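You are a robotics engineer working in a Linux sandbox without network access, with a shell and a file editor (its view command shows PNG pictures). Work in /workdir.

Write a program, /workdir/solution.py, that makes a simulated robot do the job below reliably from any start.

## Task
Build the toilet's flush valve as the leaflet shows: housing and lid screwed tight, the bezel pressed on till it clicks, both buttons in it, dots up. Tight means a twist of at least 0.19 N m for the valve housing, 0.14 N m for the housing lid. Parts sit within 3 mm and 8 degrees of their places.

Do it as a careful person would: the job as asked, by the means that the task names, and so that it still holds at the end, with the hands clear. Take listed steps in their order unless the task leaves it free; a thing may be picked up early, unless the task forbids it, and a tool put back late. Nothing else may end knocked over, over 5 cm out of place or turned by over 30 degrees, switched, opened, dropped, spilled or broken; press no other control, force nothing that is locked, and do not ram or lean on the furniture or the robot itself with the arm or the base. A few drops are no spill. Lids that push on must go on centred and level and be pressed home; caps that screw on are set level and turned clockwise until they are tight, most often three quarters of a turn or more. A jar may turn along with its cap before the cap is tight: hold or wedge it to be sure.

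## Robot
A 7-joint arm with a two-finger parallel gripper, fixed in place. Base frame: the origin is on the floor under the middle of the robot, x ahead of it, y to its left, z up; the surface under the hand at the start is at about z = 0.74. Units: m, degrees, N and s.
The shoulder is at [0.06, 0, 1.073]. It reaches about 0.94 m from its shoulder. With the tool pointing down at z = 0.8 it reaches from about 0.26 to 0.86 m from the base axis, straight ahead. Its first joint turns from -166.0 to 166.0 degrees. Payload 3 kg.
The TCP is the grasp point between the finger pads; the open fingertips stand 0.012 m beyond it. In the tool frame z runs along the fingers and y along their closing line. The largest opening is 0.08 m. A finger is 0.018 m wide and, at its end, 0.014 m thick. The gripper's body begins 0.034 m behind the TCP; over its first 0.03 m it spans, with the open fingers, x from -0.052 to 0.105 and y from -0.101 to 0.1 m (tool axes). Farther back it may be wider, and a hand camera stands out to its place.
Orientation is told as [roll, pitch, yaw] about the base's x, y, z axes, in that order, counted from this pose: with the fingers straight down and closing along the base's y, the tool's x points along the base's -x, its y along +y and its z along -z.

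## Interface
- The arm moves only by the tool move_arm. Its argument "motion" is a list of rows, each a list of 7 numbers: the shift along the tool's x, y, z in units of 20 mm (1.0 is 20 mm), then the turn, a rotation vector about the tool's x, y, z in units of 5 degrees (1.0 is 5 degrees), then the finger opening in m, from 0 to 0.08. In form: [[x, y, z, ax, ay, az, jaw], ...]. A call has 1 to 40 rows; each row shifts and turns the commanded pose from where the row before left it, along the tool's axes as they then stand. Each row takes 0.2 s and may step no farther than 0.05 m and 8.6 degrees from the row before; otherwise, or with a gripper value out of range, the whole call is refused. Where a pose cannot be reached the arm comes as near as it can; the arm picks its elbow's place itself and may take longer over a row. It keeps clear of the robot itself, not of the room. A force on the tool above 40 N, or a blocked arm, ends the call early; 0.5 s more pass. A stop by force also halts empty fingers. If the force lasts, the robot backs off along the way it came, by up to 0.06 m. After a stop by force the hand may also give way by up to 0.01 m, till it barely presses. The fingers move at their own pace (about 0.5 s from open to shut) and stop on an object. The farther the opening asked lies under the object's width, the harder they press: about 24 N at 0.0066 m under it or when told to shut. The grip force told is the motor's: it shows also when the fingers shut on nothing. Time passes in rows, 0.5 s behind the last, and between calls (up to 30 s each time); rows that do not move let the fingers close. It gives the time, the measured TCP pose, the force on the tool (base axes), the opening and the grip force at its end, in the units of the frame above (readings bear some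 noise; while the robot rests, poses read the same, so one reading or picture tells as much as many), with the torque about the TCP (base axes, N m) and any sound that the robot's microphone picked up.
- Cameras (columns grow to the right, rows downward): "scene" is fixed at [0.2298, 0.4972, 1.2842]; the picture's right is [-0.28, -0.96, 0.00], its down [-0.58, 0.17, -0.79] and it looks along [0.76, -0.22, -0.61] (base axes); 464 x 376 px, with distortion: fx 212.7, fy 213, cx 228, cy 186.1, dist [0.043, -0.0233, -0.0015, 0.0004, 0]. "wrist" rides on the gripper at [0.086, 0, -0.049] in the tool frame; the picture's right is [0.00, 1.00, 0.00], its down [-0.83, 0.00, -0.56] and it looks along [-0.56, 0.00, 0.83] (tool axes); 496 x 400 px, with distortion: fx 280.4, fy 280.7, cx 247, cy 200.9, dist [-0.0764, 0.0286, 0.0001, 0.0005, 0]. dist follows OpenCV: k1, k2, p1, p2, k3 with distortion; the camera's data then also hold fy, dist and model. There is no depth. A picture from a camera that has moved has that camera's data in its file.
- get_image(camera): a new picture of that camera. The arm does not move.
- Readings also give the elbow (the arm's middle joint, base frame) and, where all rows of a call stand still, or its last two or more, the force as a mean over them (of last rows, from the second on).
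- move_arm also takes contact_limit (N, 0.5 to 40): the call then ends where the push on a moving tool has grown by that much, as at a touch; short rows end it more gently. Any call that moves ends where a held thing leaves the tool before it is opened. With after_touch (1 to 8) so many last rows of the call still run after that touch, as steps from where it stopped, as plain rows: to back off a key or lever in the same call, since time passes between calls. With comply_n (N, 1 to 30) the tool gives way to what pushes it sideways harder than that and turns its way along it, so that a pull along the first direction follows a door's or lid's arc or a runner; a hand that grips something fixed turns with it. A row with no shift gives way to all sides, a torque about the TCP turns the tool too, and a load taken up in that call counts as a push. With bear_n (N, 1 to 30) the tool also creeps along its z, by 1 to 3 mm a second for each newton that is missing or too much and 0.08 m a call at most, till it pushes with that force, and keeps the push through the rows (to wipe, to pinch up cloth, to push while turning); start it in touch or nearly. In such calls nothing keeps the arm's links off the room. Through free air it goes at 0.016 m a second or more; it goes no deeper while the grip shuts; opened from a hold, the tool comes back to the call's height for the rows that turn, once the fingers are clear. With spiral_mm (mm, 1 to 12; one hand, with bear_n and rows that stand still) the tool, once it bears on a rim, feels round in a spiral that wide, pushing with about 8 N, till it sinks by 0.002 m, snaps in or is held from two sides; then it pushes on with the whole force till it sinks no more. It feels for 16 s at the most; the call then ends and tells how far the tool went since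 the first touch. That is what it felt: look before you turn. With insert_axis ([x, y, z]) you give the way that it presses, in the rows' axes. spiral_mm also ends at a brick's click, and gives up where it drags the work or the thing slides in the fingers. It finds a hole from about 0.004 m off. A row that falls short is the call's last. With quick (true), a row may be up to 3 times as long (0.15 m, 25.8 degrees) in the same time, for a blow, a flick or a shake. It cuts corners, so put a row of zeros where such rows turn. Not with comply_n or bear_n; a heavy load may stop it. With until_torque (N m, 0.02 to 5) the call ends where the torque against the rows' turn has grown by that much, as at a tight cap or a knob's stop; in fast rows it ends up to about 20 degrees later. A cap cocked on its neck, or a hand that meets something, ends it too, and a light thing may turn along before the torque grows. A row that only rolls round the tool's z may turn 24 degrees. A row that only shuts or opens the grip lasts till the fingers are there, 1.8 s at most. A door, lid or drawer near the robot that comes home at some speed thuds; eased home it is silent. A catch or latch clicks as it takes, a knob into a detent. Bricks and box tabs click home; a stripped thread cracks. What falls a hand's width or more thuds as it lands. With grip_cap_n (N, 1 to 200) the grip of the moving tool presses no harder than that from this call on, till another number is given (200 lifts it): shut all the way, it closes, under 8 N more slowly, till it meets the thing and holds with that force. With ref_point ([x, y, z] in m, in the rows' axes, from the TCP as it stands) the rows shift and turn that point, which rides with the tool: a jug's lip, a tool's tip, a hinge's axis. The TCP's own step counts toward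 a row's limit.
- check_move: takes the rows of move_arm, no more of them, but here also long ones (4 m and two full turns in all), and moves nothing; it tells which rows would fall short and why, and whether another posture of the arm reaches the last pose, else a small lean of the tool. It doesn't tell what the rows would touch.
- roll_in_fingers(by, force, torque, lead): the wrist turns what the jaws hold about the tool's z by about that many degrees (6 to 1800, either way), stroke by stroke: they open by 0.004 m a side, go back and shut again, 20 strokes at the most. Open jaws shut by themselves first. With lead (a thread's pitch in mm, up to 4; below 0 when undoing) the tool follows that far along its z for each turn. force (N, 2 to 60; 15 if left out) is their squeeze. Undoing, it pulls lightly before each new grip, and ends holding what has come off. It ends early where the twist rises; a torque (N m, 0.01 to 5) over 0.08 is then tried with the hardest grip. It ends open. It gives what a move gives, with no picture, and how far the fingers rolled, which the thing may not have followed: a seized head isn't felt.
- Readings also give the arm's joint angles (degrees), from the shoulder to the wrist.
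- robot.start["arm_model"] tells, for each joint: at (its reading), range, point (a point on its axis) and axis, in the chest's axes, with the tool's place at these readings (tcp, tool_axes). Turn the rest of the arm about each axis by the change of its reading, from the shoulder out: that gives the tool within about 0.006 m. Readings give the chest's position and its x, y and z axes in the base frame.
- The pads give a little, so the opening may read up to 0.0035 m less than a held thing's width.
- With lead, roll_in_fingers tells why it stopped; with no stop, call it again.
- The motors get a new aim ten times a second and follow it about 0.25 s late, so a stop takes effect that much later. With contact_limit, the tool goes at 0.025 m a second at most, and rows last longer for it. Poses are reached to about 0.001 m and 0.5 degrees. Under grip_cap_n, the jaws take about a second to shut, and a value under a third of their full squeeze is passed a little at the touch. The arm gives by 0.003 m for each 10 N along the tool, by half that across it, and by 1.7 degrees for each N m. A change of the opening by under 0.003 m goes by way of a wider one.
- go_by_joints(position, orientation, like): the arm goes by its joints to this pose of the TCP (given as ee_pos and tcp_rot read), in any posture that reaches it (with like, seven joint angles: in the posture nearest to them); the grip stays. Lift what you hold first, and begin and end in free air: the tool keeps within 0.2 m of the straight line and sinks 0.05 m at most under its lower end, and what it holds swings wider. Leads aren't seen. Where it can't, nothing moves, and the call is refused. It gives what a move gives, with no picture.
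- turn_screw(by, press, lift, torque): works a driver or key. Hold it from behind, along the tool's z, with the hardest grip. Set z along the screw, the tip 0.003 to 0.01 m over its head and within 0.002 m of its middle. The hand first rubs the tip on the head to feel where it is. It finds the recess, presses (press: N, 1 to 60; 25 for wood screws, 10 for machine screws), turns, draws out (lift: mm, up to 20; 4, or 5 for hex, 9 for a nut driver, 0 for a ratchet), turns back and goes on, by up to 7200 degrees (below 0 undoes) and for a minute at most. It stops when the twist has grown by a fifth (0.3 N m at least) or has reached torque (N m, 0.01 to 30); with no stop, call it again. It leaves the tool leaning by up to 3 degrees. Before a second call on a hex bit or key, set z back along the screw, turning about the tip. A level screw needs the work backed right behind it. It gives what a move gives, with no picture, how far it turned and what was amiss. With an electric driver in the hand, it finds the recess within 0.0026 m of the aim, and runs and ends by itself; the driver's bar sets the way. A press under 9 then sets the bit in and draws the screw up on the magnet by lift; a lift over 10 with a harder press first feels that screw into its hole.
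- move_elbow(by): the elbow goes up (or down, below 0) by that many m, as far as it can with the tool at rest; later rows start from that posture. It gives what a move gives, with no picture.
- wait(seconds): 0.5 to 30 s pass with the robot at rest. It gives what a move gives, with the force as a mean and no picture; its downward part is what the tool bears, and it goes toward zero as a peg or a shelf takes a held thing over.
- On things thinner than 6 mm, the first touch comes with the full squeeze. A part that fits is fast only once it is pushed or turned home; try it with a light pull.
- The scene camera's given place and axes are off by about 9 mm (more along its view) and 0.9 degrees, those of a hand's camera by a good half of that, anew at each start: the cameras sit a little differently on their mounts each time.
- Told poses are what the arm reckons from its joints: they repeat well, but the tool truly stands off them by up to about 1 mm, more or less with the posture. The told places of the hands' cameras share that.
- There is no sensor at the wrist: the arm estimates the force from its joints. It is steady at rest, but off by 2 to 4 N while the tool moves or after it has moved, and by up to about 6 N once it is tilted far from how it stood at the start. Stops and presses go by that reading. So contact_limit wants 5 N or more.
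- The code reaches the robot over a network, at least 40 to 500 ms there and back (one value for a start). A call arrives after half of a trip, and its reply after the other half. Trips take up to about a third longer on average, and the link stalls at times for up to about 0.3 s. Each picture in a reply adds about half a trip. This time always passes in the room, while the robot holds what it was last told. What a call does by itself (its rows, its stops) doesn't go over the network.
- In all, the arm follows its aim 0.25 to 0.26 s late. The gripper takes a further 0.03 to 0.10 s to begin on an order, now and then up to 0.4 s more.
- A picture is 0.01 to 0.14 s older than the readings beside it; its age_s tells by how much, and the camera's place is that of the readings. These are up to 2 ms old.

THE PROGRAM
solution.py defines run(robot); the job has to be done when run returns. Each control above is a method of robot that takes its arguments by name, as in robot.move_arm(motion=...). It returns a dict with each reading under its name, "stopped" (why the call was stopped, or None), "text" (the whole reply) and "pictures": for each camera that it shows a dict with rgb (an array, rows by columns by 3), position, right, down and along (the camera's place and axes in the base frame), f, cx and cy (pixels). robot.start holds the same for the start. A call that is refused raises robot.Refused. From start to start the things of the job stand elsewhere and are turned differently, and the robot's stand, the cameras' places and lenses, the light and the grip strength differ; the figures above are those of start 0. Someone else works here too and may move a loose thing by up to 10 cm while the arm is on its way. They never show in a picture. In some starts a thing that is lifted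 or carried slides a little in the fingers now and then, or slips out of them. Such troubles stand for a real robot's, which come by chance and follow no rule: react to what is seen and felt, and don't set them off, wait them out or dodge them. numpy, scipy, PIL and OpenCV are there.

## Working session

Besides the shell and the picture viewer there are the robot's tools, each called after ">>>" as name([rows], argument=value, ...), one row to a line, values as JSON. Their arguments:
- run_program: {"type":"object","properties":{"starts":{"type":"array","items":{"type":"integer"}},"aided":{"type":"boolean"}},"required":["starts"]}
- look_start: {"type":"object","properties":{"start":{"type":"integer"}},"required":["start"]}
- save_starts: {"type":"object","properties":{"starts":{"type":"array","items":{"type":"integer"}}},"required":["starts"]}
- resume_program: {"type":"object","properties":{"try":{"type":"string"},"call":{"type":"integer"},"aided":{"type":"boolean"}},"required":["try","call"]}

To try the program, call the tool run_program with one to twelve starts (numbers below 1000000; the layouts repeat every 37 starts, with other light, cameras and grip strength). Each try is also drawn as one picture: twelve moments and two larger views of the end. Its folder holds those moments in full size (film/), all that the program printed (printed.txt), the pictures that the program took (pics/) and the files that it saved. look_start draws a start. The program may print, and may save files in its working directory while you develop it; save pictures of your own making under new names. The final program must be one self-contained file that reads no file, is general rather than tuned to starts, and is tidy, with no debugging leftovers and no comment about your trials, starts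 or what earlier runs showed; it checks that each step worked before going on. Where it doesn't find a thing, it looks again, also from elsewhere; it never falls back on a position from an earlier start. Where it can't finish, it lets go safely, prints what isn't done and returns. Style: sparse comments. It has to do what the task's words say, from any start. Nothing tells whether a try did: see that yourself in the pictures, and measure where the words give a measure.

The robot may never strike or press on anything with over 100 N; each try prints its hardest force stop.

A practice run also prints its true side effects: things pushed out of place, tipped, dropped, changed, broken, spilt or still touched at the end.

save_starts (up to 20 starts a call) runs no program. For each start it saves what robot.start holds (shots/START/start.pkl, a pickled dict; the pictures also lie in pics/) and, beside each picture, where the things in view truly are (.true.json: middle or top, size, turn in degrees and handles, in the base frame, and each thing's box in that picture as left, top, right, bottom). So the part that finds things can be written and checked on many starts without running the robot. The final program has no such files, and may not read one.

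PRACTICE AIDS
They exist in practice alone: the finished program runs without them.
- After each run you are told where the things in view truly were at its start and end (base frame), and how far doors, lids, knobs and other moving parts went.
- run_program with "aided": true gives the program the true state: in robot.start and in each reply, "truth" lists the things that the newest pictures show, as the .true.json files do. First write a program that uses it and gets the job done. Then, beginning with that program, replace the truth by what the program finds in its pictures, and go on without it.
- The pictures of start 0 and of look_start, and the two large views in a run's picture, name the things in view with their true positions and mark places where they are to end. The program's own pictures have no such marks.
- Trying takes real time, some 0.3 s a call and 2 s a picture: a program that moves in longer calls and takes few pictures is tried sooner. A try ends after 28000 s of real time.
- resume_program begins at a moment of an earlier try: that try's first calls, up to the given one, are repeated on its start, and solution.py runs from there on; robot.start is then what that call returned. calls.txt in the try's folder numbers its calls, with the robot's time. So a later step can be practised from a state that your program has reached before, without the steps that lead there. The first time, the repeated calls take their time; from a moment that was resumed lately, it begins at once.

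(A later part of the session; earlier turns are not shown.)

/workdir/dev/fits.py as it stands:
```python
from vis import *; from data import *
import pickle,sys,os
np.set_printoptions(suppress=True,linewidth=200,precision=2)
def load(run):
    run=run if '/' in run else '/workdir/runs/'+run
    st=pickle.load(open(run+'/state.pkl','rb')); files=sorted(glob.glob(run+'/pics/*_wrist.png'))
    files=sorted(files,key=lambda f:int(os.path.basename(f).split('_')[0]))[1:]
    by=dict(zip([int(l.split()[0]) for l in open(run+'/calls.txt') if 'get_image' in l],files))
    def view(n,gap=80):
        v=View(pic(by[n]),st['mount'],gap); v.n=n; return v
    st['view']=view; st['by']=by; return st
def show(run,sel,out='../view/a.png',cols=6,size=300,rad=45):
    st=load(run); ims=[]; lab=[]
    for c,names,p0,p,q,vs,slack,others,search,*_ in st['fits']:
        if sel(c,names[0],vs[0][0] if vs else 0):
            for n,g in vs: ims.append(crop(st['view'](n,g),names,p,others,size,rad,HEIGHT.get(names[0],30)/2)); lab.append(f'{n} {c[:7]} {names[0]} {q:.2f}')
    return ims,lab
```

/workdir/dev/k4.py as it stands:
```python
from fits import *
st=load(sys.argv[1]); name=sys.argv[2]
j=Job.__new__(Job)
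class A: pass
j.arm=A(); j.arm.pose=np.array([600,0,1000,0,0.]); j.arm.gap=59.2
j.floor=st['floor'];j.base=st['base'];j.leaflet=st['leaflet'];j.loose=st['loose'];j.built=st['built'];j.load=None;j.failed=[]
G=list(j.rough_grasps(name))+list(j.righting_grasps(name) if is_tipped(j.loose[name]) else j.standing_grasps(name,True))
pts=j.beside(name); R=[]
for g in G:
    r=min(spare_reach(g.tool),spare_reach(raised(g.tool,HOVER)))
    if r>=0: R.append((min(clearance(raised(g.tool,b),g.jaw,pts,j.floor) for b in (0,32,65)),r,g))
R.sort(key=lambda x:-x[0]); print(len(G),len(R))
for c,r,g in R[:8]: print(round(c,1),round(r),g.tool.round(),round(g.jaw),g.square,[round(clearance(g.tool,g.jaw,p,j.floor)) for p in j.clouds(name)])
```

>>> run_program(starts=[43,37,40,42,45,47,48,49,50,51,52,53])

```text
start 43: the program ran to its end; ended at 689 s after 406 calls; force stops 0; side effects: none; picture: runs/027_start43/film.png
truly, at the start (base frame, m): seal washer middle [0.659, 0.432, 0.744], turned -17.0 degrees; overflow tube middle [0.81, -0.027, 0.784], turned -87.0 degrees; blue float middle [0.601, 0.252, 0.755], turned 31.0 degrees; green float middle [0.627, 0.089, 0.75], turned 38.0 degrees; large flush button middle [0.836, -0.111, 0.753], turned 148.0 degrees; small flush button middle [0.539, 0.35, 0.753], turned -76.0 degrees; valve housing middle [0.796, 0.46, 0.786], turned 48.0 degrees; housing lid middle [0.741, -0.208, 0.757], turned 112.0 degrees; button bezel middle [0.729, 0.246, 0.757], turned 49.0 degrees
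truly, at the end (base frame, m): seal washer middle [0.75, 0.1, 0.774], turned -15.0 degrees; blue float middle [0.75, 0.101, 0.798], turned 29.0 degrees; green float middle [0.75, 0.1, 0.823], turned 38.0 degrees; large flush button middle [0.75, 0.09, 0.892], turned -90.0 degrees; small flush button middle [0.75, 0.115, 0.892], turned -88.0 degrees; valve housing middle [0.75, 0.1, 0.806], turned -120.0 degrees; housing lid middle [0.75, 0.1, 0.857], turned 112.0 degrees; button bezel middle [0.75, 0.1, 0.878], turned -90.0 degrees
The valve is built.

start 37: the program ran to its end; ended at 644 s after 313 calls; force stops 0; side effects: none; picture: runs/027_start37/film.png
truly, at the start (base frame, m): seal washer middle [0.584, 0.014, 0.744], turned 7.0 degrees; overflow tube middle [0.637, 0.313, 0.784], turned -166.0 degrees; blue float middle [0.546, 0.518, 0.755], turned -157.0 degrees; green float middle [0.557, 0.272, 0.75], turned -138.0 degrees; large flush button middle [0.777, -0.094, 0.753], turned -15.0 degrees; small flush button middle [0.639, 0.376, 0.753], turned -132.0 degrees; valve housing middle [0.778, -0.008, 0.786], turned 154.0 degrees; housing lid middle [0.783, 0.217, 0.757], turned 145.0 degrees; button bezel middle [0.775, 0.363, 0.757], turned 35.0 degrees
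truly, at the end (base frame, m): seal washer middle [0.65, 0.15, 0.774], turned 5.0 degrees; overflow tube middle [0.65, 0.15, 0.822], turned -165.0 degrees; blue float middle [0.65, 0.15, 0.798], turned -160.0 degrees; green float middle [0.65, 0.15, 0.823], turned -137.0 degrees; large flush button middle [0.777, -0.094, 0.753], turned -15.0 degrees; small flush button middle [0.639, 0.376, 0.753], turned -132.0 degrees; valve housing middle [0.828, 0.102, 0.768], turned 0.0 degrees; housing lid middle [0.783, 0.217, 0.757], turned 145.0 degrees; button bezel middle [0.48, 0.392, 0.757], turned -25.0 degrees
#62 the bezel slipped out
#290 the housing slipped out
#312 the housing is out of reach
#312 the housing is out of reach
#312 the housing is out of reach
#312 the housing is out of reach
#312 the housing is out of reach
#312 the housing is out of reach
#312 the housing is out of reach
#312 the housing is out of reach
Stopped: the housing is out of reach. Not fitted: housing, lid, bezel, small, large.

start 40: the program ran to its end; ended at 581 s after 391 calls; force stops 0; side effects: none; picture: runs/027_start40/film.png
truly, at the start (base frame, m): seal washer middle [0.725, 0.175, 0.744], turned 167.0 degrees; overflow tube middle [0.674, 0.271, 0.784], turned 20.0 degrees; blue float middle [0.512, 0.252, 0.755], turned 67.0 degrees; green float middle [0.618, -0.144, 0.75], turned -101.0 degrees; large flush button middle [0.717, -0.034, 0.753], turned 72.0 degrees; small flush button middle [0.507, 0.416, 0.753], turned 48.0 degrees; valve housing middle [0.473, 0.097, 0.786], turned -161.0 degrees; housing lid middle [0.779, -0.194, 0.757], turned 167.0 degrees; button bezel middle [0.752, 0.332, 0.757], turned 112.0 degrees
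truly, at the end (base frame, m): seal washer middle [0.6, 0.1, 0.774], turned 157.0 degrees; blue float middle [0.601, 0.1, 0.798], turned 69.0 degrees; green float middle [0.601, 0.101, 0.823], turned -101.0 degrees; large flush button middle [0.6, 0.09, 0.892], turned -89.0 degrees; small flush button middle [0.6, 0.115, 0.892], turned -90.0 degrees; valve housing middle [0.6, 0.1, 0.806], turned 21.0 degrees; housing lid middle [0.6, 0.1, 0.857], turned 167.0 degrees; button bezel middle [0.6, 0.1, 0.878], turned -90.0 degrees
The valve is built.

start 42: the program ran to its end; ended at 661 s after 427 calls; force stops 0; side effects: none; picture: runs/027_start42/film.png
truly, at the start (base frame, m): seal washer middle [0.533, 0.216, 0.744], turned 9.0 degrees; overflow tube middle [0.603, 0.061, 0.784], turned 46.0 degrees; blue float middle [0.715, 0.05, 0.755], turned 165.0 degrees; green float middle [0.774, 0.13, 0.75], turned 67.0 degrees; large flush button middle [0.726, -0.058, 0.753], turned 116.0 degrees; small flush button middle [0.669, 0.575, 0.753], turned -50.0 degrees; valve housing middle [0.609, 0.439, 0.786], turned -120.0 degrees; housing lid middle [0.424, 0.058, 0.757], turned 75.0 degrees; button bezel middle [0.782, 0.264, 0.757], turned -25.0 degrees
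truly, at the end (base frame, m): seal washer middle [0.65, 0.2, 0.774], turned 8.0 degrees; blue float middle [0.651, 0.2, 0.798], turned 165.0 degrees; green float middle [0.651, 0.2, 0.823], turned 66.0 degrees; large flush button middle [0.65, 0.191, 0.892], turned -89.0 degrees; small flush button middle [0.65, 0.215, 0.892], turned -91.0 degrees; valve housing middle [0.65, 0.2, 0.806], turned 60.0 degrees; housing lid middle [0.65, 0.2, 0.857], turned 75.0 degrees; button bezel middle [0.65, 0.2, 0.878], turned -90.0 degrees
The valve is built.

start 45: the program ran to its end; ended at 719 s after 458 calls; force stops 0; side effects: none; picture: runs/027_start45/film.png
truly, at the start (base frame, m): seal washer middle [0.609, 0.311, 0.744], turned -69.0 degrees; overflow tube middle [0.483, -0.001, 0.784], turned 117.0 degrees; blue float middle [0.675, 0.232, 0.755], turned 29.0 degrees; green float middle [0.462, 0.212, 0.75], turned 147.0 degrees; large flush button middle [0.713, 0.047, 0.753], turned -175.0 degrees; small flush button middle [0.767, 0.101, 0.753], turned 66.0 degrees; valve housing middle [0.622, -0.086, 0.786], turned 123.0 degrees; housing lid middle [0.524, -0.209, 0.757], turned 86.0 degrees; button bezel middle [0.719, 0.435, 0.757], turned -144.0 degrees
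truly, at the end (base frame, m): seal washer middle [0.6, 0.1, 0.774], turned -68.0 degrees; blue float middle [0.599, 0.1, 0.798], turned 27.0 degrees; green float middle [0.599, 0.1, 0.823], turned 144.0 degrees; large flush button middle [0.601, 0.091, 0.892], turned -89.0 degrees; small flush button middle [0.599, 0.116, 0.892], turned -89.0 degrees; valve housing middle [0.6, 0.1, 0.806], turned -58.0 degrees; housing lid middle [0.6, 0.1, 0.857], turned 86.0 degrees; button bezel middle [0.6, 0.1, 0.878], turned -90.0 degrees
#55 the small slipped out
The valve is built.

start 47: the program ran to its end; ended at 822 s after 429 calls; force stops 0; side effects: none; picture: runs/027_start47/film.png
truly, at the start (base frame, m): seal washer middle [0.482, 0.049, 0.744], turned -38.0 degrees; overflow tube middle [0.682, 0.029, 0.784], turned 95.0 degrees; blue float middle [0.453, 0.248, 0.755], turned -174.0 degrees; green float middle [0.737, 0.279, 0.75], turned -79.0 degrees; large flush button middle [0.619, -0.035, 0.753], turned 77.0 degrees; small flush button middle [0.759, 0.352, 0.753], turned 45.0 degrees; valve housing middle [0.472, 0.432, 0.786], turned 41.0 degrees; housing lid middle [0.562, -0.172, 0.757], turned -72.0 degrees; button bezel middle [0.507, 0.33, 0.757], turned -155.0 degrees
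truly, at the end (base frame, m): seal washer middle [0.6, 0.15, 0.774], turned -39.0 degrees; blue float middle [0.601, 0.15, 0.798], turned -176.0 degrees; green float middle [0.6, 0.15, 0.823], turned -82.0 degrees; large flush button middle [0.6, 0.141, 0.892], turned -90.0 degrees; small flush button middle [0.6, 0.165, 0.892], turned -90.0 degrees; valve housing middle [0.6, 0.15, 0.806], turned -138.0 degrees; housing lid middle [0.6, 0.15, 0.857], turned -72.0 degrees; button bezel middle [0.6, 0.15, 0.878], turned -90.0 degrees
#376 the large slipped out
The valve is built.

start 48: the program ran to its end; ended at 1286 s after 582 calls; force stops 0; side effects: none; picture: runs/027_start48/film.png
truly, at the start (base frame, m): seal washer middle [0.842, 0.181, 0.744], turned 97.0 degrees; overflow tube middle [0.767, 0.053, 0.784], turned -9.0 degrees; blue float middle [0.667, 0.591, 0.755], turned 130.0 degrees; green float middle [0.517, 0.209, 0.75], turned -62.0 degrees; large flush button middle [0.612, 0.22, 0.753], turned -146.0 degrees; small flush button middle [0.657, 0.396, 0.753], turned 2.0 degrees; valve housing middle [0.797, 0.327, 0.786], turned -36.0 degrees; housing lid middle [0.774, -0.108, 0.757], turned 115.0 degrees; button bezel middle [0.579, 0.402, 0.757], turned 154.0 degrees
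truly, at the end (base frame, m): seal washer middle [0.7, 0.2, 0.774], turned 55.0 degrees; blue float middle [0.699, 0.2, 0.798], turned 79.0 degrees; green float middle [0.699, 0.2, 0.823], turned -64.0 degrees; large flush button middle [0.555, 0.108, 0.753], turned -155.0 degrees; small flush button middle [0.709, 0.255, 0.762], turned 92.0 degrees; valve housing middle [0.7, 0.2, 0.806], turned 142.0 degrees; housing lid middle [0.7, 0.2, 0.857], turned 117.0 degrees; button bezel middle [0.7, 0.2, 0.878], turned -90.0 degrees
#411 the bezel slipped out
#477 the small slipped out
#581 the small is out of reach
#581 the small is out of reach
#581 the small is out of reach
#581 the small is out of reach
#581 the small is out of reach
#581 the small is out of reach
#581 the small is out of reach
#581 the small is out of reach
Stopped: the small is out of reach. Not fitted: small, large.

start 49: the program ran to its end; ended at 846 s after 503 calls; force stops 0; side effects: none; picture: runs/027_start49/film.png
truly, at the start (base frame, m): seal washer middle [0.524, 0.14, 0.744], turned -140.0 degrees; overflow tube middle [0.738, -0.055, 0.784], turned -148.0 degrees; blue float middle [0.712, 0.266, 0.755], turned 25.0 degrees; green float middle [0.611, -0.025, 0.75], turned -75.0 degrees; large flush button middle [0.823, 0.133, 0.753], turned 78.0 degrees; small flush button middle [0.615, 0.133, 0.753], turned -63.0 degrees; valve housing middle [0.816, 0.212, 0.786], turned -154.0 degrees; housing lid middle [0.657, -0.141, 0.757], turned 175.0 degrees; button bezel middle [0.704, 0.544, 0.757], turned -148.0 degrees
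truly, at the end (base frame, m): seal washer middle [0.7, 0.1, 0.774], turned -138.0 degrees; blue float middle [0.7, 0.1, 0.798], turned 27.0 degrees; green float middle [0.7, 0.099, 0.823], turned -75.0 degrees; large flush button middle [0.7, 0.091, 0.892], turned -91.0 degrees; small flush button middle [0.7, 0.115, 0.892], turned -90.0 degrees; valve housing middle [0.7, 0.1, 0.806], turned 25.0 degrees; housing lid middle [0.7, 0.1, 0.857], turned 177.0 degrees; button bezel middle [0.7, 0.1, 0.878], turned -90.0 degrees
The valve is built.

start 50: the program ran to its end; ended at 594 s after 420 calls; force stops 0; side effects: none; picture: runs/027_start50/film.png
truly, at the start (base frame, m): seal washer middle [0.449, 0.246, 0.744], turned -96.0 degrees; overflow tube middle [0.728, 0.259, 0.784], turned 48.0 degrees; blue float middle [0.438, 0.436, 0.755], turned 138.0 degrees; green float middle [0.581, 0.033, 0.75], turned -79.0 degrees; large flush button middle [0.495, -0.114, 0.753], turned 139.0 degrees; small flush button middle [0.503, 0.515, 0.753], turned 43.0 degrees; valve housing middle [0.626, 0.377, 0.786], turned 173.0 degrees; housing lid middle [0.64, -0.111, 0.757], turned 135.0 degrees; button bezel middle [0.712, 0.465, 0.757], turned 88.0 degrees
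truly, at the end (base frame, m): seal washer middle [0.6, 0.251, 0.774], turned -98.0 degrees; blue float middle [0.6, 0.251, 0.798], turned 138.0 degrees; green float middle [0.6, 0.251, 0.823], turned -78.0 degrees; large flush button middle [0.6, 0.24, 0.892], turned -89.0 degrees; small flush button middle [0.6, 0.265, 0.892], turned -90.0 degrees; valve housing middle [0.6, 0.25, 0.806], turned -6.0 degrees; housing lid middle [0.6, 0.25, 0.857], turned 136.0 degrees; button bezel middle [0.6, 0.25, 0.878], turned -90.0 degrees
The valve is built.

start 51: the program ran to its end; ended at 681 s after 460 calls; force stops 0; side effects: none; picture: runs/027_start51/film.png
truly, at the start (base frame, m): seal washer middle [0.654, 0.508, 0.744], turned 110.0 degrees; overflow tube middle [0.733, -0.084, 0.784], turned 0.0 degrees; blue float middle [0.535, 0.167, 0.755], turned -154.0 degrees; green float middle [0.759, -0.15, 0.75], turned 25.0 degrees; large flush button middle [0.438, -0.047, 0.753], turned -129.0 degrees; small flush button middle [0.749, 0.177, 0.753], turned 113.0 degrees; valve housing middle [0.68, 0.425, 0.786], turned -110.0 degrees; housing lid middle [0.488, 0.051, 0.757], turned 91.0 degrees; button bezel middle [0.532, 0.251, 0.757], turned 82.0 degrees
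truly, at the end (base frame, m): seal washer middle [0.65, 0.1, 0.774], turned 109.0 degrees; blue float middle [0.65, 0.101, 0.798], turned -155.0 degrees; green float middle [0.65, 0.101, 0.823], turned 27.0 degrees; large flush button middle [0.65, 0.089, 0.892], turned -90.0 degrees; small flush button middle [0.65, 0.116, 0.892], turned -90.0 degrees; valve housing middle [0.65, 0.1, 0.806], turned 71.0 degrees; housing lid middle [0.65, 0.1, 0.857], turned 88.0 degrees; button bezel middle [0.65, 0.1, 0.878], turned -90.0 degrees
#143 the tube does not go on
#145 the tube slipped out
The valve is built.

start 52: the program ran to its end; ended at 682 s after 467 calls; force stops 0; side effects: none; picture: runs/027_start52/film.png
truly, at the start (base frame, m): seal washer middle [0.61, 0.576, 0.744], turned 126.0 degrees; overflow tube middle [0.521, 0.497, 0.784], turned -113.0 degrees; blue float middle [0.327, 0.491, 0.755], turned -161.0 degrees; green float middle [0.58, 0.277, 0.75], turned 72.0 degrees; large flush button middle [0.624, 0.41, 0.753], turned -105.0 degrees; small flush button middle [0.454, 0.731, 0.753], turned 0.0 degrees; valve housing middle [0.327, 0.835, 0.786], turned -170.0 degrees; housing lid middle [0.46, 0.41, 0.757], turned -173.0 degrees; button bezel middle [0.211, 0.539, 0.757], turned 79.0 degrees
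truly, at the end (base frame, m): seal washer middle [0.425, 0.566, 0.774], turned 147.0 degrees; overflow tube middle [0.424, 0.566, 0.822], turned -114.0 degrees; blue float middle [0.424, 0.566, 0.798], turned -161.0 degrees; green float middle [0.424, 0.566, 0.823], turned 71.0 degrees; large flush button middle [0.432, 0.558, 0.892], turned -45.0 degrees; small flush button middle [0.413, 0.577, 0.892], turned -45.0 degrees; valve housing middle [0.424, 0.566, 0.806], turned 40.0 degrees; housing lid middle [0.424, 0.566, 0.857], turned -171.0 degrees; button bezel middle [0.424, 0.566, 0.878], turned -45.0 degrees
The valve is built.

start 53: the program ran to its end; ended at 1209 s after 611 calls; force stops 2, the hardest at 40 N; side effects: none; picture: runs/027_start53/film.png
truly, at the start (base frame, m): seal washer middle [0.708, 0.033, 0.744], turned 35.0 degrees; overflow tube middle [0.703, 0.329, 0.784], turned -18.0 degrees; blue float middle [0.819, 0.353, 0.755], turned -58.0 degrees; green float middle [0.822, 0.178, 0.75], turned -3.0 degrees; large flush button middle [0.817, 0.013, 0.753], turned 160.0 degrees; small flush button middle [0.666, 0.395, 0.753], turned -79.0 degrees; valve housing middle [0.822, 0.249, 0.786], turned 177.0 degrees; housing lid middle [0.678, -0.139, 0.757], turned 73.0 degrees; button bezel middle [0.55, 0.331, 0.757], turned -157.0 degrees
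truly, at the end (base frame, m): seal washer middle [0.701, 0.201, 0.774], turned 44.0 degrees; overflow tube middle [0.7, 0.2, 0.822], turned -17.0 degrees; blue float middle [0.701, 0.201, 0.798], turned -46.0 degrees; green float middle [0.7, 0.2, 0.823], turned -4.0 degrees; large flush button middle [0.701, 0.191, 0.892], turned -90.0 degrees; small flush button middle [0.7, 0.215, 0.892], turned -90.0 degrees; valve housing middle [0.7, 0.2, 0.806], turned -12.0 degrees; housing lid middle [0.7, 0.2, 0.857], turned 73.0 degrees; button bezel middle [0.7, 0.2, 0.878], turned -90.0 degrees
#321 the housing could not be gripped
The valve is built.
```

```bash
cd /workdir; for s in 37 48; do echo == $s; grep "base \[" runs/027_start$s/log.txt | cut -c1-110; awk '/slipped out/{buf=prev} {buf=buf"\n"$0; prev=$0} END{print buf}' runs/027_start$s/log.txt | awk 'NR<3 || !/^  #/' | cut -c1-170 | grep -v "^> \(put_on\|tidy\|pick\)\|fit@\|out of reach" | head -24; done; cd dev; python3 k4.py 027_start37 housing | head -5;  python3 k4.py 027_start48 small | head -5
```

```text
== 37
    base [649.95 150.39 740.5   -0.    -0.    -0.09] leaflet [864.   188.    -5.24] mount [ 4.7  -0.24 -3.25 -
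  #289 t=563 mv14  [713.4  77.1 968.7] [-0.  0. 30.] F [1. 0. 0.] Tz 0.01 gap 0.0 17.9 heard: thud | stopped in row 12: the held thing left the tool; the commanded pose i
!! trouble the housing slipped out
> search housing 
    noticed lid[783.2 217.1   0. ] small[639.  376.4 227.7] large[776.9 -93.2 344.6]
    leads [821. 105.] [ 510. -108.] [ 513. -188.] [533. 388.]
    noticed
    made out q=0.32 [828. 103. 768.] [90. 90. -0.]
    made out q=0.02 [ 488. -111.  786.] [ -0. 180.  -0.]
> study housing 
    leads [826. 102.] [712. 136.]
    made out q=0.31 [828. 102. 768.] [90. 90.  0.]
    made out q=0.31 [828. 102. 768.] [90. 90.  0.]
    studied housing True (array([827.7, 101.7, 768.3]), array([90., 90.,  0.])) truth []
    grasp 2 [783. 217. 754.   7.   0.] True [ 0.  0. -7.]
    grasp 0 [480. 393. 772.  73.   0.] True [  0.   0. 262.]
    grasp 0 [636. 373. 770. 228.   0.] True [0. 0. 0.]
    grasp 0 [770. -91. 770. -15.   0.] True [  0.   0. 360.]
    grasp 2 [783. 217. 754.   7.   0.] True [ 0.  0. -7.]
    grasp 0 [480. 393. 772.  73.   0.] True [  0.   0. 262.]
    grasp 0 [636. 373. 770. 228.   0.] True [0. 0. 0.]
    grasp 0 [770. -91. 770. -15.   0.] True [  0.   0. 360.]
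    grasp 2 [783. 217. 754.   7.   0.] True [ 0.  0. -7.]
    grasp 0 [480. 393. 772.  73.   0.] True [  0.   0. 262.]
    grasp 0 [636. 373. 770. 228.   0.] True [0. 0. 0.]
== 48
    base [700.23 199.83 740.4   -0.     0.    -0.05] leaflet [916.   220.     3.68] mount [ -3.69   1.24 -10.3
  #476 t=961 mv22  [683.6 288.4 910.2] [  0.   0. -90.] F [-1. -1.  2.] Tz -0.09 gap 0.0 18.5 heard: thud | stopped in row 19: the held thing left the tool; the commanded
!! trouble the small slipped out
> search small 
    noticed large[555.3 106.8 204.3]
    leads [724. 252.]
    noticed
    made out q=0.17 [715. 261. 754.] [ 24. 180.  -0.]
> study small 
    leads [722. 255.] [689. 258.]
    made out q=0.10 [715. 257. 754.] [185. 180.  -0.]
    made out q=0.09 [717. 266. 754.] [ 61. 180.  -0.]
    studied small False  truth []
> inspect small 
    noticed large[554.8 106.8 205.8]
    leads [721. 257.]
    noticed
    made out q=0.12 [726. 259. 754.] [196. 180.   0.]
    noticed large[555.3 107.  203.6]
    leads [ 760. -528.] [649. 146.] [ 310. -387.] [726. 250.] [641. 243.]
    noticed
    made out q=0.10 [653. 150. 756.] [131. 175.   0.]
    made out q=0.17 [ 313. -392.  754.] [220. 180.   0.]
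    made out q=0.45 [712. 255. 751.] [183. -88.  -0.]
> study small 
439 337
0.0 23 [828. 102. 768.  90.   0.] 70 False [0, 57, 65, 105, 84, 105, 64, 64, 60, 62]
0.0 24 [828. 102. 774.  90.   0.] 70 False [0, 61, 69, 111, 87, 111, 67, 66, 60, 62]
0.0 25 [828. 102. 780.  90.   0.] 70 False [0, 65, 73, 117, 90, 117, 70, 69, 60, 62]
0.0 26 [828. 102. 768.  90. -15.] 70 False [0, 63, 74, 100, 71, 100, 70, 69, 64, 66]
372 308
0.0 132 [711. 255. 767. -26. -25.] 60 False [91, 0, 91, 0, 0, 0, 0, 0, 0, 5]
0.0 133 [711. 255. 773. -26. -25.] 60 False [97, 0, 96, 0, 0, 0, 0, 0, 0, 4]
0.0 122 [711. 255. 767. -36. -25.] 61 False [91, 0, 91, 0, 0, 0, 4, 0, 0, 10]
0.0 124 [711. 255. 773. -36. -25.] 61 False [97, 0, 95, 0, 0, 0, 1, 0, 0, 10]
```

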